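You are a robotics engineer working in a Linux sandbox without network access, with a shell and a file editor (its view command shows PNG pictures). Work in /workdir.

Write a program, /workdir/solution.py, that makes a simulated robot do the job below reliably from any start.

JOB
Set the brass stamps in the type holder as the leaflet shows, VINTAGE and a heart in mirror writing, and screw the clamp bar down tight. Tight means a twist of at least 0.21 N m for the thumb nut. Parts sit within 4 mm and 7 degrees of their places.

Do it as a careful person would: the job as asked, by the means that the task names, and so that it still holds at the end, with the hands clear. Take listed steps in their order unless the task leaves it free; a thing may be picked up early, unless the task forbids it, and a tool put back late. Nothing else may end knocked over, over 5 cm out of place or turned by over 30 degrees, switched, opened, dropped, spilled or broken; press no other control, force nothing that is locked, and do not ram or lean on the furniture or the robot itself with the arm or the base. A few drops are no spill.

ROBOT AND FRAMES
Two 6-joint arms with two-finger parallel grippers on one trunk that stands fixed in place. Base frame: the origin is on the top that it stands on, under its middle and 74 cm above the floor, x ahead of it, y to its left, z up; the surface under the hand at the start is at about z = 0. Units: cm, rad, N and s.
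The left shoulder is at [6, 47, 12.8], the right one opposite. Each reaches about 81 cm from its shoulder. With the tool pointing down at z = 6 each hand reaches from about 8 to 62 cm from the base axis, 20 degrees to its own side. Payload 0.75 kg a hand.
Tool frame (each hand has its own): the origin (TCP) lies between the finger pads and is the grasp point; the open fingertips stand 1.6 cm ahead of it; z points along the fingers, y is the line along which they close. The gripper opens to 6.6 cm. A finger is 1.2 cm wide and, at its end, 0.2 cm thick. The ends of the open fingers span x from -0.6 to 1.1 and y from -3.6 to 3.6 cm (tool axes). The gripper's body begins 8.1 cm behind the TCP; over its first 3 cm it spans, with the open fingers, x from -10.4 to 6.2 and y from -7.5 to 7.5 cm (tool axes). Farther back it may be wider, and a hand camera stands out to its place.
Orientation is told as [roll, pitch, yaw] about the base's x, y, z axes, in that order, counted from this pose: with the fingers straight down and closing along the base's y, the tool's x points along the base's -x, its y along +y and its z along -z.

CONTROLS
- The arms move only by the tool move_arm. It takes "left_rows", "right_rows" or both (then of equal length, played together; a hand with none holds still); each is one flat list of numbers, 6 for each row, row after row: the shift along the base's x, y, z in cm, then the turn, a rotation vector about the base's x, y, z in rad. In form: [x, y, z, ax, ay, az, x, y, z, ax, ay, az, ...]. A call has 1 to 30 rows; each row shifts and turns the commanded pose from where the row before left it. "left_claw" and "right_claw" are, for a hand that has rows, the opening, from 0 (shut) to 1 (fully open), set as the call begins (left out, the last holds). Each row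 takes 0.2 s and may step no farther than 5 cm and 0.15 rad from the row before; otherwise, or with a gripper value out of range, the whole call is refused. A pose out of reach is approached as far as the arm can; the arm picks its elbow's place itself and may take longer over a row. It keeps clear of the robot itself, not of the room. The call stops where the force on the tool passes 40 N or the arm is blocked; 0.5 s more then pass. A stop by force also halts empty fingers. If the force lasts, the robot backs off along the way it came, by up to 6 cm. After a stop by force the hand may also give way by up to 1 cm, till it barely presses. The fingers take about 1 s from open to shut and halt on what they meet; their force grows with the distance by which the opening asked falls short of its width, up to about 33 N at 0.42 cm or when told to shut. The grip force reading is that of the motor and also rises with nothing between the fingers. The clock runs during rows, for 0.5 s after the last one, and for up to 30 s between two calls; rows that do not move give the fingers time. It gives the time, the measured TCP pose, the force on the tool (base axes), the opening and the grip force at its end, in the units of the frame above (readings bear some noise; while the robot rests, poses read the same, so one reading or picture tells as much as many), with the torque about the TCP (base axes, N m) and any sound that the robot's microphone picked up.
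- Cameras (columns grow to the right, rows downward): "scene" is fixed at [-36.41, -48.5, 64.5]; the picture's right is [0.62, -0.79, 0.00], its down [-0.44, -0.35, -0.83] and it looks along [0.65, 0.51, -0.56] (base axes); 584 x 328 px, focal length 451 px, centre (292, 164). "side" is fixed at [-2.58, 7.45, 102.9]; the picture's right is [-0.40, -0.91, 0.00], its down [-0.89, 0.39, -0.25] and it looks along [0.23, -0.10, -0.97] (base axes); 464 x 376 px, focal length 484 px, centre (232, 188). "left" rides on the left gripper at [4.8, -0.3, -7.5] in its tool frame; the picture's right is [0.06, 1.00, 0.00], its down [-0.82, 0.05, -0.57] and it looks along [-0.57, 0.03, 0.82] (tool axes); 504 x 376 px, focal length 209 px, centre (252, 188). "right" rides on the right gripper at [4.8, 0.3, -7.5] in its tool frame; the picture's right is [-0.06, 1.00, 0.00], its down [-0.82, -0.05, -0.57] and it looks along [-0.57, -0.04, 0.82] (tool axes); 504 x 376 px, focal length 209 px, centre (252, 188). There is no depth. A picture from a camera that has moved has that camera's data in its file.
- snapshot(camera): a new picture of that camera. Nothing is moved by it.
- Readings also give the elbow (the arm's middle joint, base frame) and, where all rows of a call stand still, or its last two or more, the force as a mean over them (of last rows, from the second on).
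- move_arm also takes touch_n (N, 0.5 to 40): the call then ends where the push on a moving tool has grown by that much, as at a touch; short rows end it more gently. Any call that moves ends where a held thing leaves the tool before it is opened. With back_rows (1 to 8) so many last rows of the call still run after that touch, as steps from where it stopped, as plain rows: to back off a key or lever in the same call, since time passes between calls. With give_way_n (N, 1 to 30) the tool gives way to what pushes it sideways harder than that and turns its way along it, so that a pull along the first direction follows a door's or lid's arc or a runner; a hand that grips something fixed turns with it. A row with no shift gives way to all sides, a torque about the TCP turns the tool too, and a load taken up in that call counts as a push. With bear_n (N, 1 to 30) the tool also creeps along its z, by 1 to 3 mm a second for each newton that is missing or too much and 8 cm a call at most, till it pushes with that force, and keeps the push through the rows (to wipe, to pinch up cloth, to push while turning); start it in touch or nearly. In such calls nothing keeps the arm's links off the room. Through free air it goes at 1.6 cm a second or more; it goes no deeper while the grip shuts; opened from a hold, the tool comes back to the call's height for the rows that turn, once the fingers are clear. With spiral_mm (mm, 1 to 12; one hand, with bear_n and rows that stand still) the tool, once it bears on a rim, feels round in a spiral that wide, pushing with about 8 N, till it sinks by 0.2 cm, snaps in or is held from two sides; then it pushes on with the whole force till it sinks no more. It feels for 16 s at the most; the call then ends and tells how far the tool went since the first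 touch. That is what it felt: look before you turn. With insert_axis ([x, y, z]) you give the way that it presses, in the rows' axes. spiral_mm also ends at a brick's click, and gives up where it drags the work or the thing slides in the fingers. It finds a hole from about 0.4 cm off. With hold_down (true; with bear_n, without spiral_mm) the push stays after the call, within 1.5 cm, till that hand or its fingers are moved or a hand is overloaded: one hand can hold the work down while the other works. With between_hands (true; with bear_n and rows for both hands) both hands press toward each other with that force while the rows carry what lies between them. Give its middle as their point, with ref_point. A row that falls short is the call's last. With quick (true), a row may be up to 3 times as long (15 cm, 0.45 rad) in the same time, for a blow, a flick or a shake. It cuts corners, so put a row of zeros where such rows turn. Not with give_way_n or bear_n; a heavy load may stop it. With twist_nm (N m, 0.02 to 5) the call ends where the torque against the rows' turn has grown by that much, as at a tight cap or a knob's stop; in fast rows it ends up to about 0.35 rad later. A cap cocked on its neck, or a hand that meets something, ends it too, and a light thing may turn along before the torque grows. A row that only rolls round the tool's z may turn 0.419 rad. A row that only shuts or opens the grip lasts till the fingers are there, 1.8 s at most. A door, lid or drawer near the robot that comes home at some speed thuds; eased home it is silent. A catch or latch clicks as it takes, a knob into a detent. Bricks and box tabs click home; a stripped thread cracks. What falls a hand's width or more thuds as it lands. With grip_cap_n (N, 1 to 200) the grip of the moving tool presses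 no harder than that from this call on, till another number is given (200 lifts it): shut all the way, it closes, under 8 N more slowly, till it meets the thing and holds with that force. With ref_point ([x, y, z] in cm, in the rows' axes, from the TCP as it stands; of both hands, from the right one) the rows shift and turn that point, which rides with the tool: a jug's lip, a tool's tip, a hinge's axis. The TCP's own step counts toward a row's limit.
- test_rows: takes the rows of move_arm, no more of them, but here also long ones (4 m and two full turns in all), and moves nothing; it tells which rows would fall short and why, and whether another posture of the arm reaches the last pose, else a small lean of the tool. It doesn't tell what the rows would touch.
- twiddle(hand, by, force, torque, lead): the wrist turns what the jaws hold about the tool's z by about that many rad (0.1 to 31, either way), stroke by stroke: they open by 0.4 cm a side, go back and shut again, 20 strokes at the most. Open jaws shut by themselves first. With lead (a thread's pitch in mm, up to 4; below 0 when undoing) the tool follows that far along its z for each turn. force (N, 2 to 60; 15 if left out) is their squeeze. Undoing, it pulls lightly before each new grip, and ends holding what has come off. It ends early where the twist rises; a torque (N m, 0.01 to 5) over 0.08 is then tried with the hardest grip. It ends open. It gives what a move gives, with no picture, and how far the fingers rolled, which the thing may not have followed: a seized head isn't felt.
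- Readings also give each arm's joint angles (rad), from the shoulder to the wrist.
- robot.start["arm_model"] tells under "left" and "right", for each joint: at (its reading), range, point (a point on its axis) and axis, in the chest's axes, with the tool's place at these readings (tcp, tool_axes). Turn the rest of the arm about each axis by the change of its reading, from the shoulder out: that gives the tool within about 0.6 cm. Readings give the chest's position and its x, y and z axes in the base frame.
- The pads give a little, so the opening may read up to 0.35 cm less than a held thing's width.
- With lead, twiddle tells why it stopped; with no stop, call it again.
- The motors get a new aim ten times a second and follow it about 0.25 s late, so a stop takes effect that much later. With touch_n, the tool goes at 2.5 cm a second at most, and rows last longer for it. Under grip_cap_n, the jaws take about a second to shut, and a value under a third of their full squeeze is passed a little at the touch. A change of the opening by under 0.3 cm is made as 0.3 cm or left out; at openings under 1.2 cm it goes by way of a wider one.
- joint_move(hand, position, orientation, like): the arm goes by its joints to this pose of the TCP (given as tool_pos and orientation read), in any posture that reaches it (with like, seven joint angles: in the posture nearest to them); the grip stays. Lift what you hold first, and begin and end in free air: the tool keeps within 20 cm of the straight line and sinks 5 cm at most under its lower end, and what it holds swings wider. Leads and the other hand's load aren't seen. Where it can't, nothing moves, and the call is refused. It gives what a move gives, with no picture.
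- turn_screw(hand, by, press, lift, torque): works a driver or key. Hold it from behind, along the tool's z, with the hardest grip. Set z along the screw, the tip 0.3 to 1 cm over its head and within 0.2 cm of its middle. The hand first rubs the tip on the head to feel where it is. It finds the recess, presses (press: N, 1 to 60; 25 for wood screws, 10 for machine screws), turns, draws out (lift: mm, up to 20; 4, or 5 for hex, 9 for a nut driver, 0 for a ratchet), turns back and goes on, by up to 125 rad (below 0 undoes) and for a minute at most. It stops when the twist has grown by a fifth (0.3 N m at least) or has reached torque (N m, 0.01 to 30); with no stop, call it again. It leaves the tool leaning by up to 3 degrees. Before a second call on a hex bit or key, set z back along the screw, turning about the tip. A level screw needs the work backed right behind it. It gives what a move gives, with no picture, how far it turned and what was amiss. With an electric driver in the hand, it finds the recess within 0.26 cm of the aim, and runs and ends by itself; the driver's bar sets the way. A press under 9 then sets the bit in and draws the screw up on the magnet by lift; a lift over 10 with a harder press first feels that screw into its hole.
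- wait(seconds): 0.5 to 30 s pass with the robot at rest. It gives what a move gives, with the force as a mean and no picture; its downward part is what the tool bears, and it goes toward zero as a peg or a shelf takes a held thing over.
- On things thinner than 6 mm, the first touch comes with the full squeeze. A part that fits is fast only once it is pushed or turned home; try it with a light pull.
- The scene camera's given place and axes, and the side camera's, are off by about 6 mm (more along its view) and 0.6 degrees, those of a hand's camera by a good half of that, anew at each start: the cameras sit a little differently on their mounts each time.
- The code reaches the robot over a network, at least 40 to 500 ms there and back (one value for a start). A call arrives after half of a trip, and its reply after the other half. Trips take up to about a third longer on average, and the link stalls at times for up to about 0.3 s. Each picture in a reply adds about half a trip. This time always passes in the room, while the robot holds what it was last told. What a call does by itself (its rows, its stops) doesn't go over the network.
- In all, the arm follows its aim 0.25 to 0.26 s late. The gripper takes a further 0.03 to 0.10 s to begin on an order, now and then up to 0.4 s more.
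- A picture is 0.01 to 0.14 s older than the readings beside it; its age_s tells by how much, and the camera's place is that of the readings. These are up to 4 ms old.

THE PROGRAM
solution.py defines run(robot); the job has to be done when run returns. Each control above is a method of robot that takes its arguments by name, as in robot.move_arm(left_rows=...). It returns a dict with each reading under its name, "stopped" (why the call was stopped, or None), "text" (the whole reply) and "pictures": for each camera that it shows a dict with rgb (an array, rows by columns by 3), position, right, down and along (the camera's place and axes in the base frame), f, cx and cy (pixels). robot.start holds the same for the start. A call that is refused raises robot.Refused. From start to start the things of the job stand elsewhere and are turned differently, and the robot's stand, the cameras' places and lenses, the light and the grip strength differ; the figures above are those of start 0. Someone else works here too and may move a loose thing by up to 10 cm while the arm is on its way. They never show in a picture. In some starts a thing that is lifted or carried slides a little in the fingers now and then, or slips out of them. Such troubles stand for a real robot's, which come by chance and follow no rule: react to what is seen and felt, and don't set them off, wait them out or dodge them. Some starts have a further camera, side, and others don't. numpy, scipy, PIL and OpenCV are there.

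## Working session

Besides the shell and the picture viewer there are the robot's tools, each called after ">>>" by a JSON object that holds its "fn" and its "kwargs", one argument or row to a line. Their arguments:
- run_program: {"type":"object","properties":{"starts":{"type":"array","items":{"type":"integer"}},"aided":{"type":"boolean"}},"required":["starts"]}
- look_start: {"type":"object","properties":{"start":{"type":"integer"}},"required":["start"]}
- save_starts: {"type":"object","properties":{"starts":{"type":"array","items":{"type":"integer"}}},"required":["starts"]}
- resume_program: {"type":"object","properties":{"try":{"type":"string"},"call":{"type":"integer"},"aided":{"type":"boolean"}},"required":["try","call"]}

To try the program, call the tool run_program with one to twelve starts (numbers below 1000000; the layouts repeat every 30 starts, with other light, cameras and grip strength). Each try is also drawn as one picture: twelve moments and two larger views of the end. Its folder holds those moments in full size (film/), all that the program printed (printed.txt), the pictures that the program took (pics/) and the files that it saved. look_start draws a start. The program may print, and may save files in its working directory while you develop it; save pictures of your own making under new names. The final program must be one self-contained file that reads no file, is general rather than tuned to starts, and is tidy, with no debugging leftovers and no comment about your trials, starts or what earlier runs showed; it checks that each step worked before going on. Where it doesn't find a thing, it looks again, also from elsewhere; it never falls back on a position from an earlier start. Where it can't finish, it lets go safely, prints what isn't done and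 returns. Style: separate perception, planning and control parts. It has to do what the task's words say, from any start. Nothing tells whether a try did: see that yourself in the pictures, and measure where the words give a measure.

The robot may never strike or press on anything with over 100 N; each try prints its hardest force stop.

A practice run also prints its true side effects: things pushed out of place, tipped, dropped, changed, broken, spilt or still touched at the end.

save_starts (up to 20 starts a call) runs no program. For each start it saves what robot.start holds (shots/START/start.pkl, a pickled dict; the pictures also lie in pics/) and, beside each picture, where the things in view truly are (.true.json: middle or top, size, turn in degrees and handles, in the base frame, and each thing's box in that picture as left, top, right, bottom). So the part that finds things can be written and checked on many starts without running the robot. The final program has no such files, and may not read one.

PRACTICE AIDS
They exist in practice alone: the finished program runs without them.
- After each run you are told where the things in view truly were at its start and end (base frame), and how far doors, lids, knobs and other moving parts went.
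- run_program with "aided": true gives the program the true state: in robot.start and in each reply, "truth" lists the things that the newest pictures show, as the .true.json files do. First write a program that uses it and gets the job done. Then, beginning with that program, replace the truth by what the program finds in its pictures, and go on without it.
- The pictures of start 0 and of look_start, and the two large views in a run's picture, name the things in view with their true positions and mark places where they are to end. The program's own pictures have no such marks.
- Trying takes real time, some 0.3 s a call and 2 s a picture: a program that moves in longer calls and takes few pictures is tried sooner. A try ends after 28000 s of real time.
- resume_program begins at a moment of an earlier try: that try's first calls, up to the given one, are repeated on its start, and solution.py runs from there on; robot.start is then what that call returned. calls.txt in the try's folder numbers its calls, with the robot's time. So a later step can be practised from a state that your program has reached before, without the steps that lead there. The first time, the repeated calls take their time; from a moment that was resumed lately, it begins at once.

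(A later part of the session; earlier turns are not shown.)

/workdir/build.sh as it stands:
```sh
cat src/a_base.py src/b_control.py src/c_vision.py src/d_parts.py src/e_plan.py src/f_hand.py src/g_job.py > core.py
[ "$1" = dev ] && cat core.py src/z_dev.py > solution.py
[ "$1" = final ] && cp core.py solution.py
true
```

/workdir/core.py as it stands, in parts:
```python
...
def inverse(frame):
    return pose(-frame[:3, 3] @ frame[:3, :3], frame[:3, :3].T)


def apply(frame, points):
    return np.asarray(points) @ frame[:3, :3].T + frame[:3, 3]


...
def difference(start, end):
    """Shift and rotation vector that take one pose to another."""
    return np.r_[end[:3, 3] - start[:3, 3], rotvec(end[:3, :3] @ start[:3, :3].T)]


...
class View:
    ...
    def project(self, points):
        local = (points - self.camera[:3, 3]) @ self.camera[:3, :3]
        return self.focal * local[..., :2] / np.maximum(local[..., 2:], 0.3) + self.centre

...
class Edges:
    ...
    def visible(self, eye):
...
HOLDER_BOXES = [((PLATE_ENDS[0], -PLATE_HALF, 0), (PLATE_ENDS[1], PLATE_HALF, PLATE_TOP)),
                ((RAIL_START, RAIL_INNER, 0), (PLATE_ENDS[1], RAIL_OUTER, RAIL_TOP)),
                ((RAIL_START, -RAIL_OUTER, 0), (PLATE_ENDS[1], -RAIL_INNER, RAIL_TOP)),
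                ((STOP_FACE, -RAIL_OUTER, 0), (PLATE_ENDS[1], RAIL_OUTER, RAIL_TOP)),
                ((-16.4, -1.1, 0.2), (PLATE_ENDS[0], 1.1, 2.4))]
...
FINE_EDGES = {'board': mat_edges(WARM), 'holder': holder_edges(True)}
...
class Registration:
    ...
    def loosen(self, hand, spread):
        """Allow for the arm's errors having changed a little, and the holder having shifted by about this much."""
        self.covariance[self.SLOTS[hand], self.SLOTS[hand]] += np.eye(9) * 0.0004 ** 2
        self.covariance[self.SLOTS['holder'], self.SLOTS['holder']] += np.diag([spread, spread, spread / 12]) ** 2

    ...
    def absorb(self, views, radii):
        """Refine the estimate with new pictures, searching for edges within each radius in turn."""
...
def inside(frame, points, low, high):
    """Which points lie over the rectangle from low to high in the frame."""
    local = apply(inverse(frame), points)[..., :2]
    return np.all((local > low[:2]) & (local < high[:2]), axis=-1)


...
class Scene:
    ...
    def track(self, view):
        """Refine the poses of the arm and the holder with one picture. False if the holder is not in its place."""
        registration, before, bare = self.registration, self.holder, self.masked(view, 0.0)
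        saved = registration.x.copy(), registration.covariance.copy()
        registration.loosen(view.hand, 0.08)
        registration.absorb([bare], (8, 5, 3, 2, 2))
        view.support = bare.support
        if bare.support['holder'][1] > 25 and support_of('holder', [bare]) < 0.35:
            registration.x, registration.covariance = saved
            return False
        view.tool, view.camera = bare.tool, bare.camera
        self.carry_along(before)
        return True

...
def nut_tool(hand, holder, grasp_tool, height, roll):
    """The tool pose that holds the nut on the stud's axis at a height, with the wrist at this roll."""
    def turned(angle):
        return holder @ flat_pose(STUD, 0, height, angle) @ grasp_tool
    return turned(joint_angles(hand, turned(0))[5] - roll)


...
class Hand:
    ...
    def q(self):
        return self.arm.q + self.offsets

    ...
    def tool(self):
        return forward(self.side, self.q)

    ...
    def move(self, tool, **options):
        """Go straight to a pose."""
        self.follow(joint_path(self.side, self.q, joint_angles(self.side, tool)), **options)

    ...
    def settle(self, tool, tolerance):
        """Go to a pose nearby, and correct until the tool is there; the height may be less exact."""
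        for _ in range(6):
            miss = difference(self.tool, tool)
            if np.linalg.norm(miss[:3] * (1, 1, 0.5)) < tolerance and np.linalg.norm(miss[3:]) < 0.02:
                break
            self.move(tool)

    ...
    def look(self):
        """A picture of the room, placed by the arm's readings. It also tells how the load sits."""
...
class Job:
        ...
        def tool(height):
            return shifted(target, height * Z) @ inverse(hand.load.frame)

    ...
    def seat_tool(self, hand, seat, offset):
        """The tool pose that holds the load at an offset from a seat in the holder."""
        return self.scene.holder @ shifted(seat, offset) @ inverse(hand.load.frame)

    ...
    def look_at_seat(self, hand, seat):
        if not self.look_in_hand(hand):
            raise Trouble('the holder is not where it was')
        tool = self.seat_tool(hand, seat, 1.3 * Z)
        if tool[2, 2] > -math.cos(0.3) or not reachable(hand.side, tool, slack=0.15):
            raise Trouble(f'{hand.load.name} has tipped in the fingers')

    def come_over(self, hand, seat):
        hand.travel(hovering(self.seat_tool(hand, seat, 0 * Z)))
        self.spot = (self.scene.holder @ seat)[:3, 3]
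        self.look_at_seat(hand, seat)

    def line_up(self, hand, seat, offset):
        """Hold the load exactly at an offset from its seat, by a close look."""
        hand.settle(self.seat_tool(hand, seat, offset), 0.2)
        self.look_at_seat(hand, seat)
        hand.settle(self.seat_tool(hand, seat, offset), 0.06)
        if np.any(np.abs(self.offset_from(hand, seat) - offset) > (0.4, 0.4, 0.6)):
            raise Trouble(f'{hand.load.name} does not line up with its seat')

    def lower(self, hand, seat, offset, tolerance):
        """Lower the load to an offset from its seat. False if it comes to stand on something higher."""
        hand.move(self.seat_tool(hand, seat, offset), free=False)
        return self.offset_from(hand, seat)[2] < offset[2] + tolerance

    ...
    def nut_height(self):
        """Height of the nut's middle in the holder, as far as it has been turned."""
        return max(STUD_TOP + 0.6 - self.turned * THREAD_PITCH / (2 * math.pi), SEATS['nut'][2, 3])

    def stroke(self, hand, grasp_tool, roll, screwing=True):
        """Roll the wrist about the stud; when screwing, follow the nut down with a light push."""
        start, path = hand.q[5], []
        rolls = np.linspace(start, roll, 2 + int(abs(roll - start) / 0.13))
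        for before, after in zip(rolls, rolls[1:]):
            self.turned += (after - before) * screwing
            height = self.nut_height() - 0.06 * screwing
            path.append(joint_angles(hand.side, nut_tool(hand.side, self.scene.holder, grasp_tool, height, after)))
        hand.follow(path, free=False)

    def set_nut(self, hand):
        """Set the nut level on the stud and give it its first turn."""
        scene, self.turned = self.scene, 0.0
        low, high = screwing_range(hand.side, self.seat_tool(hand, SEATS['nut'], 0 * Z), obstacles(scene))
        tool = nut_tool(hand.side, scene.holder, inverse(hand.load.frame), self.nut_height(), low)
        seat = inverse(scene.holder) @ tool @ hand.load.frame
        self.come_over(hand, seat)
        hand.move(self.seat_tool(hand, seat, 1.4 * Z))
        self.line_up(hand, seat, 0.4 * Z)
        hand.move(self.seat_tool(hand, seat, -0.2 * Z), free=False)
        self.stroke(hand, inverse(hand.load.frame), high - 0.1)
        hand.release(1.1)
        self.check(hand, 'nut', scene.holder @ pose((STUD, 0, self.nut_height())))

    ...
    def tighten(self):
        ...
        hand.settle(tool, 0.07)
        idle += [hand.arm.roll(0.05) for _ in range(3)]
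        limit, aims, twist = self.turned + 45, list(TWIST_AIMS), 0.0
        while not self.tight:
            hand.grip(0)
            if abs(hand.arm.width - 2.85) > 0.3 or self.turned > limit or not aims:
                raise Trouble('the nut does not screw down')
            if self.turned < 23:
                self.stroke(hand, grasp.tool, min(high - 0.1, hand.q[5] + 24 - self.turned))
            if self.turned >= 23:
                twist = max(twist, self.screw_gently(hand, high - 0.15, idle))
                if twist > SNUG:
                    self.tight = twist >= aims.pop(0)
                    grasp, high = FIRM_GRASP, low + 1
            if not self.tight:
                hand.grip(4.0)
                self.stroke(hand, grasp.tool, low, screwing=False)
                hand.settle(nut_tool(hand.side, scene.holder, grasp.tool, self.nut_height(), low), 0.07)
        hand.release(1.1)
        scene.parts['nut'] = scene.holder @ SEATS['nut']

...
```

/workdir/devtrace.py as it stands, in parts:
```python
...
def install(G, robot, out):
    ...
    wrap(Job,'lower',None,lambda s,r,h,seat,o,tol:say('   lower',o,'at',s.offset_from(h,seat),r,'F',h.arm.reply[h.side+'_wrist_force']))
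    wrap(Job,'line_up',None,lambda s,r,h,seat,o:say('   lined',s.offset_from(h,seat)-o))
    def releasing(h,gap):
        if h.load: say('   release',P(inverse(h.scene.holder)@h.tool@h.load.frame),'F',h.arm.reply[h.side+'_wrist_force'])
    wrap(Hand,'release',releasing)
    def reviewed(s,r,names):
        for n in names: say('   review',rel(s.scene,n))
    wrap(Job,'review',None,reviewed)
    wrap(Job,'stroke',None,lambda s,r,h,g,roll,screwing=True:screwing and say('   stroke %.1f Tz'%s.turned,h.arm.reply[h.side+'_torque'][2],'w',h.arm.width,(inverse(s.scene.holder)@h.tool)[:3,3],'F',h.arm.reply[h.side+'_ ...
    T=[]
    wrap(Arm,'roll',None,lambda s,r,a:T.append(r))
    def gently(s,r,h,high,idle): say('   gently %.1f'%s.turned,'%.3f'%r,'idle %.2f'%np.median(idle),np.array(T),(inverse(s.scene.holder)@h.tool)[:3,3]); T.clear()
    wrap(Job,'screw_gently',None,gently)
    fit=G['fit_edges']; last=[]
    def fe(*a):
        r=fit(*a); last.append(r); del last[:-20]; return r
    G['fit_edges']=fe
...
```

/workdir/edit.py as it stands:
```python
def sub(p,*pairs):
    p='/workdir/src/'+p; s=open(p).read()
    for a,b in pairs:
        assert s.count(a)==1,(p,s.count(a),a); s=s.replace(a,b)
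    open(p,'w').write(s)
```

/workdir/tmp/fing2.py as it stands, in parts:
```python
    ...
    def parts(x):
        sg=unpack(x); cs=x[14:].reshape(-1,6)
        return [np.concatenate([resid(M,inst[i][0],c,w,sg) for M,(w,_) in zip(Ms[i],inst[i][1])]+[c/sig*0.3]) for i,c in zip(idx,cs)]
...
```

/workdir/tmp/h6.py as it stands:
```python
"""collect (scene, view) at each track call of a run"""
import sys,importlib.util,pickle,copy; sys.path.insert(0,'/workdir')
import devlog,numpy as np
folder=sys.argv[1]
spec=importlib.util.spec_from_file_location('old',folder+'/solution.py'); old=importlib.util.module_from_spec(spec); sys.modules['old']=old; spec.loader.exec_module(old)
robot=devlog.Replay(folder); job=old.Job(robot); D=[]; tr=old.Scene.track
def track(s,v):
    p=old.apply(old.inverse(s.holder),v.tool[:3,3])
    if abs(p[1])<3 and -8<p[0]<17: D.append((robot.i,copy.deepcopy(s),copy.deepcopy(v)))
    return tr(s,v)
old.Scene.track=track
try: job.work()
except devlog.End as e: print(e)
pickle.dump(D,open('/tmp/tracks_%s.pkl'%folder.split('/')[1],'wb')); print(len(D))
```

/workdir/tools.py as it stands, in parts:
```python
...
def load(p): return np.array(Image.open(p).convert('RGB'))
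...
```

```bash
cd /workdir && cp -r src tmp/src_v2 && cat > tmp/ed_v3.py <<'EOF'
import sys; sys.path.insert(0,'/workdir')
from edit import sub
sub('d_parts.py',
("""        registration.loosen(view.hand, 0.08)
        registration.absorb([bare], (8, 5, 3, 2, 2))
""","""        # Right over the holder, a picture counts for much more than what was known before.
        over = inside(before, view.tool[:3, 3], *HOLDER_BOXES[0])
        registration.loosen(view.hand, 0.25 if over else 0.08)
        registration.absorb([bare], (10, 10, 7, 5, 3, 2, 2) if over else (8, 5, 3, 2, 2))
"""))
sub('g_job.py',
('''        """Hold the load exactly at an offset from its seat, by a close look."""
        hand.settle(self.seat_tool(hand, seat, offset), 0.2)
        self.look_at_seat(hand, seat)
''','''        """Hold the load exactly at an offset from its seat, looking closely until a look changes little."""
        for _ in range(3):
            aim = self.seat_tool(hand, seat, offset)
            hand.settle(aim, 0.2)
            self.look_at_seat(hand, seat)
            change = difference(aim, self.seat_tool(hand, seat, offset))
            if np.linalg.norm(change[:3]) < 0.2 and np.linalg.norm(change[3:]) < 0.06:
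                break
'''),
('''    def stroke(self, hand, grasp_tool, roll, screwing=True):
        """Roll the wrist about the stud; when screwing, follow the nut down with a light push."""
''','''    def stroke(self, hand, grasp_tool, roll, push=0.0):
        """Roll the wrist about the stud. Shut fingers turn the nut and follow it down, aiming lower by push."""
'''),
("""            self.turned += (after - before) * screwing
            height = self.nut_height() - 0.06 * screwing
""","""            self.turned += (after - before) * hand.shut
            height = self.nut_height() - push
"""),
('''        """Set the nut level on the stud and give it its first turn."""
''','''        """Set the nut level on the stud, after looks from two sides, and give it its first turn."""
'''),
("""        tool = nut_tool(hand.side, scene.holder, inverse(hand.load.frame), self.nut_height(), low)
        seat = inverse(scene.holder) @ tool @ hand.load.frame
        self.come_over(hand, seat)
        hand.move(self.seat_tool(hand, seat, 1.4 * Z))
        self.line_up(hand, seat, 0.4 * Z)
        hand.move(self.seat_tool(hand, seat, -0.2 * Z), free=False)
        self.stroke(hand, inverse(hand.load.frame), high - 0.1)
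""","""        tools = [nut_tool(hand.side, scene.holder, inverse(hand.load.frame), self.nut_height(), roll)
                 for roll in (min(low + 1.5, high), low)]
        crosswise, seat = [inverse(scene.holder) @ tool @ hand.load.frame for tool in tools]
        self.come_over(hand, crosswise)
        hand.move(self.seat_tool(hand, crosswise, 1.4 * Z))
        self.look_at_seat(hand, crosswise)
        hand.move(self.seat_tool(hand, seat, 1.4 * Z))
        self.line_up(hand, seat, 0.4 * Z)
        hand.move(self.seat_tool(hand, seat, -0.2 * Z), free=False)
        # From here on the nut belongs to the holder: lifting it could lift that too.
        grasp_tool, hand.load, scene.parts['nut'] = inverse(hand.load.frame), None, scene.holder @ seat
        for roll in np.linspace(low, high - 0.1, 4)[1:]:
            self.stroke(hand, grasp_tool, roll, push=0.2)
            scene.track(hand.look())
"""),
("""self.stroke(hand, grasp.tool, min(high - 0.1, hand.q[5] + 24 - self.turned))""",
 """self.stroke(hand, grasp.tool, min(high - 0.1, hand.q[5] + 24 - self.turned), push=0.06)"""),
("""self.stroke(hand, grasp.tool, low, screwing=False)""","""self.stroke(hand, grasp.tool, low)"""))
EOF
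./py tmp/ed_v3.py && sed -i "s/lambda s,r,h,g,roll,screwing=True:screwing and say/lambda s,r,h,g,roll,push=0:h.shut and say/" devtrace.py && sh build.sh dev && ./py -c "import core" ; awk 'length>120' core.py; diff tmp/final_v2.py core.py | head -90
```

```text
1072,1073c1072,1075
<         registration.loosen(view.hand, 0.08)
<         registration.absorb([bare], (8, 5, 3, 2, 2))
---
>         # Right over the holder, a picture counts for much more than what was known before.
>         over = inside(before, view.tool[:3, 3], *HOLDER_BOXES[0])
>         registration.loosen(view.hand, 0.25 if over else 0.08)
>         registration.absorb([bare], (10, 10, 7, 5, 3, 2, 2) if over else (8, 5, 3, 2, 2))
1840,1842c1842,1849
<         """Hold the load exactly at an offset from its seat, by a close look."""
<         hand.settle(self.seat_tool(hand, seat, offset), 0.2)
<         self.look_at_seat(hand, seat)
---
>         """Hold the load exactly at an offset from its seat, looking closely until a look changes little."""
>         for _ in range(3):
>             aim = self.seat_tool(hand, seat, offset)
>             hand.settle(aim, 0.2)
>             self.look_at_seat(hand, seat)
>             change = difference(aim, self.seat_tool(hand, seat, offset))
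>             if np.linalg.norm(change[:3]) < 0.2 and np.linalg.norm(change[3:]) < 0.06:
>                 break
1898,1899c1905,1906
<     def stroke(self, hand, grasp_tool, roll, screwing=True):
<         """Roll the wrist about the stud; when screwing, follow the nut down with a light push."""
---
>     def stroke(self, hand, grasp_tool, roll, push=0.0):
>         """Roll the wrist about the stud. Shut fingers turn the nut and follow it down, aiming lower by push."""
1903,1904c1910,1911
<             self.turned += (after - before) * screwing
<             height = self.nut_height() - 0.06 * screwing
---
>             self.turned += (after - before) * hand.shut
>             height = self.nut_height() - push
1909c1916
<         """Set the nut level on the stud and give it its first turn."""
---
>         """Set the nut level on the stud, after looks from two sides, and give it its first turn."""
1912,1914c1919,1924
<         tool = nut_tool(hand.side, scene.holder, inverse(hand.load.frame), self.nut_height(), low)
<         seat = inverse(scene.holder) @ tool @ hand.load.frame
<         self.come_over(hand, seat)
---
>         tools = [nut_tool(hand.side, scene.holder, inverse(hand.load.frame), self.nut_height(), roll)
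>                  for roll in (min(low + 1.5, high), low)]
>         crosswise, seat = [inverse(scene.holder) @ tool @ hand.load.frame for tool in tools]
>         self.come_over(hand, crosswise)
>         hand.move(self.seat_tool(hand, crosswise, 1.4 * Z))
>         self.look_at_seat(hand, crosswise)
1918c1928,1932
<         self.stroke(hand, inverse(hand.load.frame), high - 0.1)
---
>         # From here on the nut belongs to the holder: lifting it could lift that too.
>         grasp_tool, hand.load, scene.parts['nut'] = inverse(hand.load.frame), None, scene.holder @ seat
>         for roll in np.linspace(low, high - 0.1, 4)[1:]:
>             self.stroke(hand, grasp_tool, roll, push=0.2)
>             scene.track(hand.look())
1966c1980
<                 self.stroke(hand, grasp.tool, min(high - 0.1, hand.q[5] + 24 - self.turned))
---
>                 self.stroke(hand, grasp.tool, min(high - 0.1, hand.q[5] + 24 - self.turned), push=0.06)
1974c1988
<                 self.stroke(hand, grasp.tool, low, screwing=False)
---
>                 self.stroke(hand, grasp.tool, low)
```

>>> {"fn": "run_program", "kwargs": {
  "starts": [419,449,443,437,432,433,434,435,436,438],
  "aided": true
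}}

```text
start 419: the program ran to its end; ended at 920 s after 544 calls; force stops 0; side effects: none; picture: runs/039_start419/film.png
truly, at the start (base frame, cm): type holder middle [26.0, 5.5, 2.6], turned -90.0 degrees; letter v stamp middle [33.0, 4.5, 2.3], turned 14.0 degrees; letter i stamp middle [32.2, -27.4, 2.3], turned 10.0 degrees; letter n stamp middle [31.8, -18.8, 2.3], turned 145.0 degrees; letter t stamp middle [37.9, 9.0, 2.3], turned 83.0 degrees; letter a stamp middle [15.5, -10.8, 2.3], turned -113.0 degrees; letter g stamp middle [37.7, -16.2, 2.3], turned -1.0 degrees; letter e stamp middle [19.5, -6.2, 2.3], turned 101.0 degrees; heart stamp middle [37.4, -4.3, 2.3], turned 72.0 degrees; blue clamp bar middle [26.1, 33.6, 1.4], turned 13.0 degrees; thumb nut middle [43.7, 31.8, 1.4], turned -114.0 degrees; letter h stamp middle [37.5, 14.0, 2.3], turned -90.0 degrees; letter l stamp middle [37.5, -9.5, 2.3], turned -94.0 degrees; type board middle [29.0, 2.0, 0.6], turned -90.0 degrees; leaflet middle [53.5, 2.0, 13.3], turned -90.0 degrees
truly, at the end (base frame, cm): type holder middle [26.0, 5.4, 2.6], turned -90.0 degrees; letter v stamp middle [25.9, -8.6, 3.7], turned -90.0 degrees; letter i stamp middle [26.0, -7.0, 3.7], turned -90.0 degrees; letter n stamp middle [26.0, -5.4, 3.7], turned 90.0 degrees; letter t stamp middle [26.0, -3.7, 3.7], turned -90.0 degrees; letter a stamp middle [26.0, -1.7, 3.7], turned -90.0 degrees; letter g stamp middle [26.0, 0.5, 3.7], turned -90.0 degrees; letter e stamp middle [26.0, 2.4, 3.7], turned -90.0 degrees; heart stamp middle [26.0, 4.4, 3.7], turned -90.0 degrees; blue clamp bar middle [26.0, 9.4, 3.0], turned -90.0 degrees; thumb nut middle [26.0, 10.9, 4.1], turned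 26.0 degrees; letter h stamp middle [37.5, 14.0, 2.3], turned -90.0 degrees; letter l stamp middle [37.5, -9.5, 2.3], turned -94.0 degrees
[476] Setback: not seated: A
[544] Done: the line is set and the clamp is tight.

start 449: the program ran to its end; ended at 1823 s after 862 calls; force stops 0; side effects: none; picture: runs/039_start449/film.png
truly, at the start (base frame, cm): type holder middle [26.0, 5.5, 2.6], turned -90.0 degrees; letter v stamp middle [33.0, 4.5, 2.3], turned 14.0 degrees; letter i stamp middle [32.2, -27.4, 2.3], turned 10.0 degrees; letter n stamp middle [31.8, -18.8, 2.3], turned 145.0 degrees; letter t stamp middle [37.9, 9.0, 2.3], turned 83.0 degrees; letter a stamp middle [15.5, -10.8, 2.3], turned -113.0 degrees; letter g stamp middle [37.7, -16.2, 2.3], turned -1.0 degrees; letter e stamp middle [19.5, -6.2, 2.3], turned 101.0 degrees; heart stamp middle [37.4, -4.3, 2.3], turned 72.0 degrees; blue clamp bar middle [26.1, 33.6, 1.4], turned 13.0 degrees; thumb nut middle [43.7, 31.8, 1.4], turned -114.0 degrees; letter l stamp middle [37.5, -9.5, 2.3], turned -94.0 degrees; letter h stamp middle [37.5, 14.0, 2.3], turned -90.0 degrees; type board middle [29.0, 2.0, 0.6], turned -90.0 degrees; leaflet middle [53.5, 2.0, 13.3], turned -90.0 degrees
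truly, at the end (base frame, cm): type holder middle [26.0, 5.2, 2.6], turned -90.0 degrees; letter v stamp middle [25.9, -8.7, 3.7], turned -90.0 degrees; letter i stamp middle [25.9, -7.1, 3.7], turned -90.0 degrees; letter n stamp middle [25.9, -5.6, 3.7], turned 90.0 degrees; letter t stamp middle [25.9, -3.8, 3.7], turned -90.0 degrees; letter a stamp middle [26.0, -1.9, 3.7], turned -90.0 degrees; letter g stamp middle [26.0, 0.3, 3.7], turned -90.0 degrees; letter e stamp middle [26.0, 2.2, 3.7], turned -90.0 degrees; heart stamp middle [26.0, 4.3, 3.7], turned -90.0 degrees; blue clamp bar middle [26.0, 9.3, 3.0], turned -90.0 degrees; thumb nut middle [26.0, 10.7, 4.1], turned 19.0 degrees; letter h stamp middle [37.5, 13.9, 2.3], turned -90.0 degrees; letter l stamp middle [37.5, -9.6, 2.3], turned -94.0 degrees
[96] Setback: not found: nut
[346] Setback: not seated: N, T, A, G
[469] Setback: the bar does not go down over the stud
[623] Setback: the bar does not go down over the stud
[862] Done: the line is set and the clamp is tight.

start 443: the program ran to its end; ended at 1131 s after 605 calls; force stops 0; side effects: none; picture: runs/039_start443/film.png
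truly, at the start (base frame, cm): type holder middle [20.1, -3.2, 2.6], turned 114.0 degrees; letter v stamp middle [35.3, -0.5, 2.3], turned 86.0 degrees; letter i stamp middle [32.2, -27.7, 2.3], turned -15.0 degrees; letter n stamp middle [15.1, -30.4, 2.3], turned 157.0 degrees; letter t stamp middle [32.7, 6.9, 2.3], turned -123.0 degrees; letter a stamp middle [27.7, -41.6, 1.1], turned 12.0 degrees; letter g stamp middle [41.2, -23.8, 2.3], turned 102.0 degrees; letter e stamp middle [19.0, -22.2, 2.3], turned 146.0 degrees; heart stamp middle [34.3, -10.6, 2.3], turned -174.0 degrees; blue clamp bar middle [33.6, 17.8, 1.6], turned -151.0 degrees; thumb nut middle [23.0, 21.4, 1.7], turned 69.0 degrees; letter l stamp middle [37.5, -19.5, 2.3], turned -94.0 degrees; letter h stamp middle [37.5, 4.0, 2.3], turned -90.0 degrees; leaflet middle [54.2, -9.6, 13.3], turned -92.0 degrees; type board middle [29.0, -8.0, 0.6], turned -90.0 degrees
truly, at the end (base frame, cm): type holder middle [20.1, -3.1, 2.6], turned 113.0 degrees; letter v stamp middle [14.5, 9.7, 3.7], turned 114.0 degrees; letter i stamp middle [15.2, 8.2, 3.7], turned -66.0 degrees; letter n stamp middle [15.8, 6.8, 3.7], turned 114.0 degrees; letter t stamp middle [16.5, 5.2, 3.7], turned 114.0 degrees; letter a stamp middle [17.3, 3.4, 3.7], turned 114.0 degrees; letter g stamp middle [18.2, 1.4, 3.7], turned 114.0 degrees; letter e stamp middle [19.0, -0.4, 3.7], turned 114.0 degrees; heart stamp middle [19.8, -2.2, 3.7], turned 113.0 degrees; blue clamp bar middle [21.7, -6.8, 3.0], turned 113.0 degrees; thumb nut middle [22.3, -8.2, 4.1], turned -28.0 degrees; letter l stamp middle [37.5, -19.5, 2.3], turned -94.0 degrees; leaflet middle [39.9, 79.0, 13.3], turned -90.0 degrees; type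 board middle [29.0, -8.0, 0.6], turned -90.0 degrees
[605] Done: the line is set and the clamp is tight.

start 437: the program ran to its end; ended at 864 s after 481 calls; force stops 0; side effects: none; picture: runs/039_start437/film.png
truly, at the start (base frame, cm): type holder middle [18.6, 6.3, 2.6], turned -88.0 degrees; letter v stamp middle [28.8, 8.0, 2.3], turned -94.0 degrees; letter i stamp middle [35.4, -27.3, 2.3], turned 147.0 degrees; letter n stamp middle [15.5, -13.8, 2.3], turned -87.0 degrees; letter t stamp middle [36.2, -8.0, 2.3], turned 6.0 degrees; letter a stamp middle [27.1, -4.6, 2.3], turned 142.0 degrees; letter g stamp middle [32.6, -18.5, 2.3], turned 79.0 degrees; letter e stamp middle [11.8, -1.7, 2.3], turned -180.0 degrees; heart stamp middle [36.1, 7.1, 2.3], turned -21.0 degrees; blue clamp bar middle [25.9, 32.7, 1.6], turned 173.0 degrees; thumb nut middle [32.1, 26.0, 1.7], turned -46.0 degrees; letter h stamp middle [32.5, 14.0, 2.3], turned -90.0 degrees; letter l stamp middle [32.5, -9.5, 2.3], turned -94.0 degrees; leaflet middle [49.1, 0.0, 13.3], turned -91.0 degrees; type board middle [24.0, 2.0, 0.6], turned -90.0 degrees
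truly, at the end (base frame, cm): type holder middle [18.6, 6.3, 2.6], turned -88.0 degrees; letter v stamp middle [19.2, -7.6, 3.7], turned -88.0 degrees; letter i stamp middle [19.1, -6.0, 3.7], turned 92.0 degrees; letter n stamp middle [19.0, -4.5, 3.7], turned 92.0 degrees; letter t stamp middle [18.9, -2.7, 3.7], turned -88.0 degrees; letter a stamp middle [18.9, -0.8, 3.7], turned -88.0 degrees; letter g stamp middle [18.8, 1.4, 3.7], turned -88.0 degrees; letter e stamp middle [18.7, 3.3, 3.7], turned -88.0 degrees; heart stamp middle [18.6, 5.4, 3.7], turned -88.0 degrees; blue clamp bar middle [18.5, 10.4, 3.0], turned -88.0 degrees; thumb nut middle [18.4, 11.8, 4.1], turned 167.0 degrees; letter h stamp middle [32.5, 14.0, 2.3], turned -90.0 degrees; letter l stamp middle [32.5, -9.5, 2.3], turned -94.0 degrees
[481] Done: the line is set and the clamp is tight.

start 432: the program ran to its end; ended at 932 s after 567 calls; force stops 0; side effects: none; picture: runs/039_start432/film.png
truly, at the start (base frame, cm): type holder middle [21.7, 9.1, 2.6], turned -95.0 degrees; letter v stamp middle [41.1, -15.9, 2.3], turned -164.0 degrees; letter i stamp middle [14.2, -22.3, 1.2], turned 177.0 degrees; letter n stamp middle [28.8, -26.6, 2.3], turned -148.0 degrees; letter t stamp middle [32.6, -9.8, 2.3], turned -18.0 degrees; letter a stamp middle [15.5, -27.7, 2.3], turned 95.0 degrees; letter g stamp middle [35.8, -21.1, 2.3], turned 68.0 degrees; letter e stamp middle [21.5, -36.0, 0.8], turned 169.0 degrees; heart stamp middle [40.6, -8.6, 2.3], turned 164.0 degrees; blue clamp bar middle [37.0, 19.5, 1.6], turned -86.0 degrees; thumb nut middle [29.9, 25.9, 1.7], turned 171.0 degrees; letter h stamp middle [37.5, 9.0, 2.3], turned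 -90.0 degrees; letter l stamp middle [37.5, -14.5, 2.3], turned -94.0 degrees; type board middle [29.0, -3.0, 0.6], turned -90.0 degrees; leaflet middle [53.5, -3.0, 13.3], turned -90.0 degrees
truly, at the end (base frame, cm): type holder middle [21.7, 9.1, 2.6], turned -95.0 degrees; letter v stamp middle [20.6, -4.9, 3.7], turned -95.0 degrees; letter i stamp middle [20.6, -3.3, 3.7], turned 85.0 degrees; letter n stamp middle [20.8, -1.8, 3.7], turned -95.0 degrees; letter t stamp middle [20.9, 0.0, 3.7], turned -95.0 degrees; letter a stamp middle [21.1, 1.9, 3.7], turned -95.0 degrees; letter g stamp middle [21.3, 4.1, 3.7], turned -95.0 degrees; letter e stamp middle [21.5, 6.1, 3.7], turned -95.0 degrees; heart stamp middle [21.7, 8.1, 3.7], turned -95.0 degrees; blue clamp bar middle [22.0, 13.1, 3.0], turned -95.0 degrees; thumb nut middle [22.2, 14.5, 4.1], turned 37.0 degrees; letter l stamp middle [37.5, -14.5, 2.3], turned -94.0 degrees; letter h stamp middle [37.5, 9.0, 2.3], turned -90.0 degrees
[118] Setback: V is not where it was
[567] Done: the line is set and the clamp is tight.

start 433: the program ran to its end; ended at 1182 s after 653 calls; force stops 0; side effects: none; picture: runs/039_start433/film.png
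truly, at the start (base frame, cm): type holder middle [26.0, 5.5, 2.6], turned -90.0 degrees; letter v stamp middle [39.2, -3.0, 2.3], turned 99.0 degrees; letter i stamp middle [19.4, -8.4, 2.3], turned 80.0 degrees; letter n stamp middle [23.0, -13.9, 2.3], turned 17.0 degrees; letter t stamp middle [38.6, 19.6, 2.3], turned -67.0 degrees; letter a stamp middle [23.0, -27.5, 2.3], turned 134.0 degrees; letter g stamp middle [39.8, -14.7, 2.3], turned -118.0 degrees; letter e stamp middle [16.4, -12.9, 2.3], turned 54.0 degrees; heart stamp middle [33.4, -9.0, 2.3], turned -161.0 degrees; blue clamp bar middle [44.0, 28.9, 1.4], turned -23.0 degrees; thumb nut middle [22.4, 26.6, 1.7], turned 177.0 degrees; letter l stamp middle [37.5, -9.5, 2.3], turned -94.0 degrees; type board middle [29.0, 2.0, 0.6], turned -90.0 degrees; leaflet middle [53.8, 2.3, 13.3], turned -90.0 degrees; letter h stamp middle [37.5, 14.0, 2.3], turned -90.0 degrees
truly, at the end (base frame, cm): type holder middle [25.9, 5.5, 2.6], turned -90.0 degrees; letter v stamp middle [26.0, -8.5, 3.7], turned -90.0 degrees; letter i stamp middle [25.9, -6.9, 3.7], turned -90.0 degrees; letter n stamp middle [25.9, -5.3, 3.7], turned -90.0 degrees; letter t stamp middle [26.0, -3.6, 3.7], turned -90.0 degrees; letter a stamp middle [25.9, -1.6, 3.7], turned -90.0 degrees; letter g stamp middle [25.9, 0.6, 3.7], turned -90.0 degrees; letter e stamp middle [25.9, 2.5, 3.7], turned -90.0 degrees; heart stamp middle [25.9, 4.5, 3.7], turned -90.0 degrees; blue clamp bar middle [25.9, 9.5, 3.0], turned -90.0 degrees; thumb nut middle [25.9, 11.0, 4.1], turned 57.0 degrees; letter h stamp middle [37.5, 14.0, 2.3], turned -90.0 degrees; letter l stamp middle [37.5, -9.5, 2.3], turned -94.0 degrees
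[292] Setback: not seated: N
[442] Setback: the left arm was stopped: stopped in row 5 (left hand): the held thing left the tool; the commanded pose is now the measured one
[653] Done: the line is set and the clamp is tight.

start 434: the program ran to its end; ended at 742 s after 463 calls; force stops 0; side effects: none; picture: runs/039_start434/film.png
truly, at the start (base frame, cm): type holder middle [21.0, 0.5, 2.6], turned -90.0 degrees; letter v stamp middle [28.3, -18.0, 2.3], turned -149.0 degrees; letter i stamp middle [23.2, -25.5, 2.3], turned -131.0 degrees; letter n stamp middle [20.5, -21.5, 2.3], turned -29.0 degrees; letter t stamp middle [32.5, -19.7, 2.3], turned 141.0 degrees; letter a stamp middle [18.8, -27.1, 2.3], turned -89.0 degrees; letter g stamp middle [28.0, -8.3, 2.3], turned 80.0 degrees; letter e stamp middle [37.3, -32.6, 2.3], turned -33.0 degrees; heart stamp middle [33.6, 0.1, 2.3], turned -108.0 degrees; blue clamp bar middle [12.8, 3.2, 1.6], turned -15.0 degrees; thumb nut middle [16.2, 22.4, 1.7], turned 100.0 degrees; letter h stamp middle [32.5, 9.0, 2.3], turned -90.0 degrees; leaflet middle [49.2, -2.3, 13.3], turned -90.0 degrees; type board middle [24.0, -3.0, 0.6], turned -90.0 degrees; letter l stamp middle [32.5, -14.5, 2.3], turned -94.0 degrees
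truly, at the end (base frame, cm): type holder middle [21.0, 0.5, 2.6], turned -90.0 degrees; letter v stamp middle [21.0, -13.5, 3.7], turned -90.0 degrees; letter i stamp middle [21.0, -11.9, 3.7], turned 90.0 degrees; letter n stamp middle [21.0, -10.3, 3.7], turned 90.0 degrees; letter t stamp middle [21.0, -8.6, 3.7], turned -90.0 degrees; letter a stamp middle [21.0, -6.6, 3.7], turned -90.0 degrees; letter g stamp middle [21.0, -4.4, 3.7], turned -90.0 degrees; letter e stamp middle [21.0, -2.5, 3.7], turned -90.0 degrees; heart stamp middle [21.0, -0.5, 3.7], turned -90.0 degrees; blue clamp bar middle [21.0, 4.5, 3.0], turned -90.0 degrees; thumb nut middle [21.0, 6.0, 4.1], turned -11.0 degrees; letter l stamp middle [32.5, -14.5, 2.3], turned -94.0 degrees; leaflet middle [34.9, 84.0, 13.3], turned -90.0 degrees; letter h stamp middle [32.5, 9.0, 2.3], turned -90.0 degrees
[246] Setback: the right arm was stopped: stopped in row 4 (right hand): the held thing left the tool; the commanded pose is now the measured one
[463] Done: the line is set and the clamp is tight.

start 435: the program ran to its end; ended at 846 s after 527 calls; force stops 0; side effects: none; picture: runs/039_start435/film.png
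truly, at the start (base frame, cm): type holder middle [21.0, 5.5, 2.6], turned -90.0 degrees; letter v stamp middle [35.3, 8.2, 2.3], turned 104.0 degrees; letter i stamp middle [37.6, -21.5, 2.3], turned -62.0 degrees; letter n stamp middle [24.6, -14.0, 2.3], turned 130.0 degrees; letter t stamp middle [31.1, 18.7, 2.3], turned 25.0 degrees; letter a stamp middle [29.0, -31.7, 1.1], turned 164.0 degrees; letter g stamp middle [28.4, 10.4, 2.3], turned -14.0 degrees; letter e stamp middle [15.1, -2.0, 2.3], turned -83.0 degrees; heart stamp middle [36.0, 2.0, 2.3], turned -109.0 degrees; blue clamp bar middle [32.7, 30.1, 1.6], turned -111.0 degrees; thumb nut middle [14.3, 16.8, 1.7], turned -62.0 degrees; letter l stamp middle [32.5, -9.5, 2.3], turned -94.0 degrees; type board middle [24.0, 2.0, 0.6], turned -90.0 degrees; letter h stamp middle [32.5, 14.0, 2.3], turned -90.0 degrees; leaflet middle [48.5, 2.0, 13.3], turned -90.0 degrees
truly, at the end (base frame, cm): type holder middle [21.0, 5.4, 2.6], turned -90.0 degrees; letter v stamp middle [20.9, -8.5, 3.7], turned -90.0 degrees; letter i stamp middle [20.9, -6.9, 3.7], turned 90.0 degrees; letter n stamp middle [20.9, -5.4, 3.7], turned -90.0 degrees; letter t stamp middle [21.0, -3.6, 3.7], turned -90.0 degrees; letter a stamp middle [20.9, -1.7, 3.7], turned -90.0 degrees; letter g stamp middle [21.0, 0.5, 3.7], turned -90.0 degrees; letter e stamp middle [21.0, 2.4, 3.7], turned -90.0 degrees; heart stamp middle [21.0, 4.5, 3.7], turned -90.0 degrees; blue clamp bar middle [21.0, 9.4, 3.0], turned -90.0 degrees; thumb nut middle [21.0, 10.9, 4.1], turned -158.0 degrees; letter h stamp middle [32.5, 14.0, 2.3], turned -90.0 degrees; letter l stamp middle [32.5, -9.5, 2.3], turned -94.0 degrees
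[527] Done: the line is set and the clamp is tight.

start 436: the program ran to its end; ended at 863 s after 516 calls; force stops 0; side effects: none; picture: runs/039_start436/film.png
truly, at the start (base frame, cm): type holder middle [31.0, 0.5, 2.6], turned -90.0 degrees; letter v stamp middle [46.1, -7.2, 2.3], turned -107.0 degrees; letter i stamp middle [22.4, -25.2, 2.3], turned -139.0 degrees; letter n stamp middle [29.7, -19.0, 2.3], turned 70.0 degrees; letter t stamp middle [41.9, -0.5, 2.3], turned -13.0 degrees; letter a stamp middle [44.4, -30.3, 2.3], turned 31.0 degrees; letter g stamp middle [38.2, -18.5, 2.3], turned -62.0 degrees; letter e stamp middle [24.8, -4.3, 2.3], turned 26.0 degrees; heart stamp middle [41.4, 18.9, 2.3], turned 148.0 degrees; blue clamp bar middle [23.1, 9.4, 1.6], turned -123.0 degrees; thumb nut middle [31.9, 21.3, 1.7], turned 51.0 degrees; letter l stamp middle [42.5, -14.5, 2.3], turned -94.0 degrees; letter h stamp middle [42.5, 9.0, 2.3], turned -90.0 degrees; type board middle [34.0, -3.0, 0.6], turned -90.0 degrees; leaflet middle [59.0, -1.1, 13.3], turned -91.0 degrees
truly, at the end (base frame, cm): type holder middle [30.8, 0.7, 2.6], turned -90.0 degrees; letter v stamp middle [30.9, -13.3, 3.7], turned -90.0 degrees; letter i stamp middle [30.9, -11.7, 3.7], turned 90.0 degrees; letter n stamp middle [30.9, -10.2, 3.7], turned -90.0 degrees; letter t stamp middle [30.9, -8.4, 3.7], turned -90.0 degrees; letter a stamp middle [30.9, -6.5, 3.7], turned -90.0 degrees; letter g stamp middle [30.8, -4.3, 3.7], turned -90.0 degrees; letter e stamp middle [30.8, -2.3, 3.7], turned -90.0 degrees; heart stamp middle [30.9, -0.3, 3.7], turned -90.0 degrees; blue clamp bar middle [30.8, 4.8, 3.0], turned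 -89.0 degrees; thumb nut middle [30.8, 6.2, 4.1], turned -58.0 degrees; letter l stamp middle [42.5, -14.4, 2.3], turned -94.0 degrees; letter h stamp middle [42.5, 9.1, 2.3], turned -90.0 degrees; leaflet middle [44.9, 84.0, 13.3], turned -90.0 degrees
[516] Done: the line is set and the clamp is tight.

start 438: the program ran to its end; ended at 877 s after 507 calls; force stops 0; side effects: none; picture: runs/039_start438/film.png
truly, at the start (base frame, cm): type holder middle [25.0, 1.3, 2.6], turned -119.0 degrees; letter v stamp middle [39.0, 4.8, 2.3], turned 21.0 degrees; letter i stamp middle [22.2, -19.9, 2.3], turned 16.0 degrees; letter n stamp middle [30.9, -27.2, 2.3], turned 168.0 degrees; letter t stamp middle [43.8, 3.1, 2.3], turned -174.0 degrees; letter a stamp middle [41.4, -27.0, 2.3], turned -63.0 degrees; letter g stamp middle [43.1, -19.0, 2.3], turned 118.0 degrees; letter e stamp middle [36.7, -20.7, 2.3], turned -78.0 degrees; heart stamp middle [38.3, -3.1, 2.3], turned 80.0 degrees; blue clamp bar middle [30.5, 31.9, 1.6], turned 42.0 degrees; thumb nut middle [31.5, 24.4, 1.7], turned -117.0 degrees; letter l stamp middle [39.6, -8.9, 2.3], turned -95.0 degrees; type board middle [31.2, 2.7, 0.6], turned -90.0 degrees; letter h stamp middle [39.7, 14.6, 2.3], turned -90.0 degrees; leaflet middle [57.4, 2.1, 13.3], turned -90.0 degrees
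truly, at the end (base frame, cm): type holder middle [25.0, 1.4, 2.6], turned -119.0 degrees; letter v stamp middle [18.3, -10.9, 3.7], turned -119.0 degrees; letter i stamp middle [19.1, -9.5, 3.7], turned 61.0 degrees; letter n stamp middle [19.8, -8.1, 3.7], turned -119.0 degrees; letter t stamp middle [20.7, -6.6, 3.7], turned -119.0 degrees; letter a stamp middle [21.6, -4.9, 3.7], turned -119.0 degrees; letter g stamp middle [22.6, -3.0, 3.7], turned -119.0 degrees; letter e stamp middle [23.6, -1.3, 3.7], turned -119.0 degrees; heart stamp middle [24.6, 0.5, 3.7], turned -119.0 degrees; blue clamp bar middle [27.0, 4.9, 3.0], turned -119.0 degrees; thumb nut middle [27.6, 6.2, 4.1], turned 115.0 degrees; letter h stamp middle [39.7, 14.6, 2.3], turned -90.0 degrees; letter l stamp middle [39.6, -8.9, 2.3], turned -95.0 degrees
[507] Done: the line is set and the clamp is tight.
```

```bash
cd /workdir && awk '$1>=315 && $1<=480' runs/039_start449/trace.txt | cut -c1-170 | head -120
```

```text
 318    held [ 0.28 -0.    1.54] want [0.27 0.   1.6 ] w 2.12 f 31.0
 320       in hand True fit [0.04 0.04 0.2 ] sup 0.91  
 323       in hand True fit [ 0.03 -0.01  0.05] sup 0.81  
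 324    lined [-0.   -0.03 -0.08]
 325    lower (-0.45, 0, 0.05) at [-0.56  0.03  0.28] True F [-0.1, 0.5, 0.3]
 326    release [ 1.02 -0.04  2.55] yaw -0 tilt 0 F [4.0, 8.9, -1.4]
 329    check heart [ 1.03 -0.05  2.53] yaw -0 tilt 0 | true [1. 0.] z 2.58 yaw 0 tilt 0
 345       track True {'board': (78, 78), 'holder': (137, 155)} [-0.01 -0.4  -0.  ]
 346       confirm V True [ 0.05  0.29 -0.01] 0.83
 346       confirm I True [ 0.07  0.37 -0.01] 0.90
 346       confirm N True [ 0.05  0.36 -0.  ] 0.82
 346       confirm T True [0.05 0.38 0.  ] 0.90
 346       confirm A True [0.02 0.32 0.  ] 0.97
 346       confirm G True [ 0.04  0.34 -0.  ] 0.98
 346       confirm E True [ 0.04  0.4  -0.01] 0.44
 346       confirm heart True [ 0.02  0.4  -0.  ] 0.96
 346 !!!! Setback: not seated: N, T, A, G
 346 survey
 395       confirm bar True [-0.02  0.06 -0.01] 0.81
 395       confirm nut True [-0.06  0.06 -0.14] 0.79
 395       confirm I True [-0.06 -0.29  0.01] 0.94
 395       confirm N True [-0.04 -0.36  0.01] 0.96
 395       confirm T True [-0.04 -0.36  0.  ] 0.96
 395       confirm A True [-0.04 -0.36 -0.  ] 0.98
 395       confirm G True [-0.04 -0.36 -0.  ] 0.98
 395       confirm E True [-0.03 -0.35  0.  ] 0.98
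 395       confirm heart True [-0.02 -0.35  0.01] 0.97
 395 survey done: holder [25.62  5.19  1.12] yaw -90 tilt 0 sought [] unknown []
 411       track True {'board': (76, 76), 'holder': (132, 149)} [-0.   -0.32 -0.  ]
 412       confirm V True [ 0.06  0.25 -0.  ] 0.84
 412       confirm N True [0.03 0.27 0.  ] 0.87
 412       confirm T True [ 0.02  0.28 -0.  ] 0.93
 412       confirm A True [0.02 0.31 0.  ] 0.97
 412       confirm G True [0.02 0.3  0.01] 0.96
 412       confirm E True [ 0.01  0.29 -0.  ] 0.98
 412       confirm heart True [-0.01  0.3  -0.01] 0.96
 412    review V [13.78  0.03  2.62] yaw -0 tilt 0 | true [14.  0.] z 2.58 yaw 0 tilt 0
 412    review I [12.18 -0.01  2.62] yaw 1 tilt 0 | true [12.4  0. ] z 2.58 yaw 0 tilt 0
 412    review N [10.64 -0.01  2.65] yaw -0 tilt 0 | true [10.9  0. ] z 2.58 yaw 180 tilt 0
 412    review T [8.85 0.   2.62] yaw 0 tilt 0 | true [9.1 0. ] z 2.58 yaw 0 tilt 0
 412    review A [6.89 0.05 2.65] yaw 0 tilt 0 | true [7.2 0. ] z 2.58 yaw 0 tilt 0
 412    review G [4.65 0.01 2.67] yaw -1 tilt 0 | true [5. 0.] z 2.58 yaw 0 tilt 0
 412    review E [ 2.73 -0.03  2.67] yaw -0 tilt 0 | true [3. 0.] z 2.58 yaw 0 tilt 0
 412    review heart [ 0.68 -0.06  2.63] yaw -1 tilt 0 | true [1. 0.] z 2.58 yaw 0 tilt 0
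 412 PICK bar left [25.81 33.38  1.41] yaw 13 tilt 28 lean 28 open 4.0 cost 0.5 -> seat
 414       confirm bar True [-0.01 -0.03  0.  ] 0.74
 416       confirm bar True [0.02 0.03 0.  ] 0.71
 422    held [-1.82  0.    1.33] want [-1.73  0.    1.4 ] w 2.15 f 31.4
 424       in hand True fit [-0.07  0.01  0.1 ] sup 0.83  
 428       in hand True fit [ 0.05 -0.16  1.58] sup 0.69  wide 0.69
 434    lined [-0.05 -0.05 -0.04]
 435    lower (-0.04, 0, 1.0) at [-0.08 -0.05  1.68] False F [-1.8, 6.2, 15.8]
 436       in hand True fit [-0.01 -0.03  0.32] sup 0.76  
 442    lined [-0.01  0.08  0.01]
 443    lower (-0.04, 0, 1.0) at [-0.04  0.1   1.73] False F [-2.6, 5.9, 14.3]
 444       in hand True fit [ 0.03 -0.07  0.51] sup 0.71  wide 0.71
 445    lined [ 0.03 -0.01  0.  ]
 446    lower (-0.16, 0, 1.0) at [-0.13  0.    1.79] False F [-3.2, 7.0, 16.7]
 450       in hand True fit [ 0.02 -0.06  0.21] sup 0.73  
 456    lined [-0.11  0.1  -0.03]
 457    lower (0.1, 0, 1.0) at [0.01 0.12 1.79] False F [-2.7, 11.6, 19.1]
 458       in hand True fit [ 0.02 -0.01  0.6 ] sup 0.69  wide 0.69
 458    lined [-0.04 -0.01 -0.02]
 459    lower (-0.04, 0.13, 1.0) at [-0.05  0.14  1.81] False F [-5.0, 9.5, 20.1]
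 462       in hand True fit [-0.01  0.05  0.4 ] sup 0.74  
 468    lined [-0.05  0.1  -0.02]
 469    lower (-0.04, -0.13, 1.0) at [-0.08 -0.03  1.81] False F [-2.0, 9.9, 18.6]
 469 !!!! Setback: the bar does not go down over the stud
 473       in hand True fit [-0.06  0.2  -0.08] sup 0.82 SLID [-0.06  0.2  -0.08] 
 473       track True {'board': (4, 6), 'holder': (67, 70)} [-0.02  0.12 -0.  ]
 475       in hand True fit [ 0.02 -0.1  -1.1 ] sup 0.77  
 476    release [ 5.12 10.25  0.65] yaw 90 tilt 2 F [-0.1, -0.2, -0.3]
 479       confirm bar True [-0.13 -0.22  0.  ] 0.79
 479    check bar [ 5.21 10.27  0.5 ] yaw 90 tilt 0 | true [ 5.2 10.2] z 0.48 yaw 90 tilt 0
 479 survey
```

```bash
cd /workdir && awk '$1>=455 && $1<=490' runs/039_start419/trace.txt | cut -c1-170 | head -40; echo; awk '$1>=270 && $1<=300' runs/039_start433/trace.txt | cut -c1-170 | head -30; ./py tmp/h4.py 'runs/039*'; grep -c "track True" runs/039*/trace.txt; grep -c "lower.*False" runs/039*/trace.txt
```

```text
 459    gently 30.0 0.303 idle 0.07 [ 0.05  0.06  0.04  0.04  0.08  0.05  0.08  0.08  0.05  0.07  0.12  0.09  0.08  0.06  0.06  0.05  0.07 -0.01  0.03  0.05  0.09  0.08  
 475       track True {'board': (76, 76), 'holder': (133, 147)} [ 0.01 -0.36 -0.  ]
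 476       confirm bar True [0.03 0.16 0.  ] 0.58
 476       confirm nut True [-0.04  0.32  0.01] 0.61
 476 !!!! Setback: not seated: A
 476 survey

 270    lined [ 0.05  0.02 -0.05]
 271    lower (-0.45, 0, 0.05) at [-0.53  0.    0.21] True F [-0.3, 1.1, 1.1]
 272    release [ 0.95 -0.02  2.65] yaw 0 tilt 0 F [3.9, 10.3, -1.7]
 275    check heart [ 1.05 -0.01  2.53] yaw 0 tilt 0 | true [1. 0.] z 2.58 yaw 0 tilt 0
 278       track True {'board': (53, 53), 'holder': (123, 137)} [-0.    0.15  0.  ]
 291       track True {'board': (79, 79), 'holder': (140, 156)} [ 0.   -0.38 -0.  ]
 292       confirm V True [-0.    0.41  0.05] 0.68
 292       confirm I True [0.02 0.4  0.04] 0.93
 292       confirm N True [ 0.01  0.41 -0.01] 0.85
 292       confirm G True [ 0.    0.31 -0.02] 0.95
 292       confirm E True [-0.    0.38  0.01] 0.47
 292       confirm heart True [-0.03  0.34 -0.03] 0.93
 292 !!!! Setback: not seated: N
 292 survey
-71 039443 [ 0.09 -0.01  0.16] 0.3 29.9
-5 039437 [ 0.02 -0.05 -0.02] -4.2 30.0
-3 039435 [-0.03  0.03 -0.08] 2.1 30.0
-1 039434 [ 0.01 -0.04 -0.01] 3.8 30.0
4 039433 [ 0.05  0.02  0.05] 0.0 30.3
5 039419 [ 0.03  0.01  0.05] -1.1 30.0
5 039449 [ 0.04 -0.08  0.13] 0.7 30.1
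8 039432 [ 0.09  0.01  0.07] -0.6 30.3
9 039436 [ 0.09 -0.02  0.10] -2.8 30.4
35 039438 [ 0.02  0.05  0.00] 0.1 30.0
10 [ 0.04 -0.01  0.05] [ 0.04  0.04  0.07]
runs/039_start419/trace.txt:11
runs/039_start432/trace.txt:2
runs/039_start433/trace.txt:18
runs/039_start434/trace.txt:4
runs/039_start435/trace.txt:9
runs/039_start436/trace.txt:9
runs/039_start437/trace.txt:3
runs/039_start438/trace.txt:2
runs/039_start443/trace.txt:10
runs/039_start449/trace.txt:12
runs/039_start419/trace.txt:2
runs/039_start432/trace.txt:0
runs/039_start433/trace.txt:2
runs/039_start434/trace.txt:0
runs/039_start435/trace.txt:2
runs/039_start436/trace.txt:0
runs/039_start437/trace.txt:0
runs/039_start438/trace.txt:0
runs/039_start443/trace.txt:2
runs/039_start449/trace.txt:12
```

```bash
cd /workdir && for s in 449 419 433 435 436 443 432 434 437 438; do ./py tmp/h6.py runs/039_start$s 2>&1 | tail -1 & done; wait; nproc; ls -la /tmp/tracks_*; cat > tmp/h8.py <<'EOF'
import sys,pickle,copy,glob; sys.path.insert(0,'/workdir')
import numpy as np, cv2
import core; sys.modules['old']=core
from core import *
D=pickle.load(open(sys.argv[1],'rb')); out=[]
for i,sc,v in D:
    if str(i) not in sys.argv[2:]: continue
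    k=2; im=cv2.resize(np.clip(v.rgb*1.1,0,255).astype(np.uint8),None,fx=k,fy=k,interpolation=cv2.INTER_CUBIC)
    E=FINE_EDGES['holder']; vis=E.visible(apply(inverse(sc.holder),v.camera[:3,3]))
    for p in v.project(apply(sc.holder,E.points[vis])): cv2.circle(im,tuple(int(x) for x in (p+.5)*k),1,(255,0,255),-1)
    out.append(im); print(i,apply(inverse(sc.holder),v.camera[:3,3]))
cv2.imwrite('tmp/ov.png',np.hstack(out)[...,::-1])
EOF
./py tmp/h8.py /tmp/tracks_039_start449.pkl 345 428
```

```text
43
44
46
43
46
41
44
46
54
70
2
-rw-r--r-- 1 agent agent  98460153 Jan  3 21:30 /tmp/tracks_038_start419.pkl
-rw-r--r-- 1 agent agent 122408826 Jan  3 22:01 /tmp/tracks_039_start419.pkl
-rw-r--r-- 1 agent agent 109107236 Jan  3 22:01 /tmp/tracks_039_start432.pkl
-rw-r--r-- 1 agent agent 143697759 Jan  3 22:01 /tmp/tracks_039_start433.pkl
-rw-r--r-- 1 agent agent 117086875 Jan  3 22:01 /tmp/tracks_039_start434.pkl
-rw-r--r-- 1 agent agent 122410602 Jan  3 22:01 /tmp/tracks_039_start435.pkl
-rw-r--r-- 1 agent agent 114425744 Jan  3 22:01 /tmp/tracks_039_start436.pkl
-rw-r--r-- 1 agent agent 114425738 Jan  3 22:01 /tmp/tracks_039_start437.pkl
-rw-r--r-- 1 agent agent 122409156 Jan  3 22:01 /tmp/tracks_039_start438.pkl
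-rw-r--r-- 1 agent agent 117086557 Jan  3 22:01 /tmp/tracks_039_start443.pkl
-rw-r--r-- 1 agent agent 186274016 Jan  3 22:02 /tmp/tracks_039_start449.pkl
345 [-12.26045961   2.24616357  15.80924846]
428 [-10.77459549  -0.13292659  12.31252986]
```

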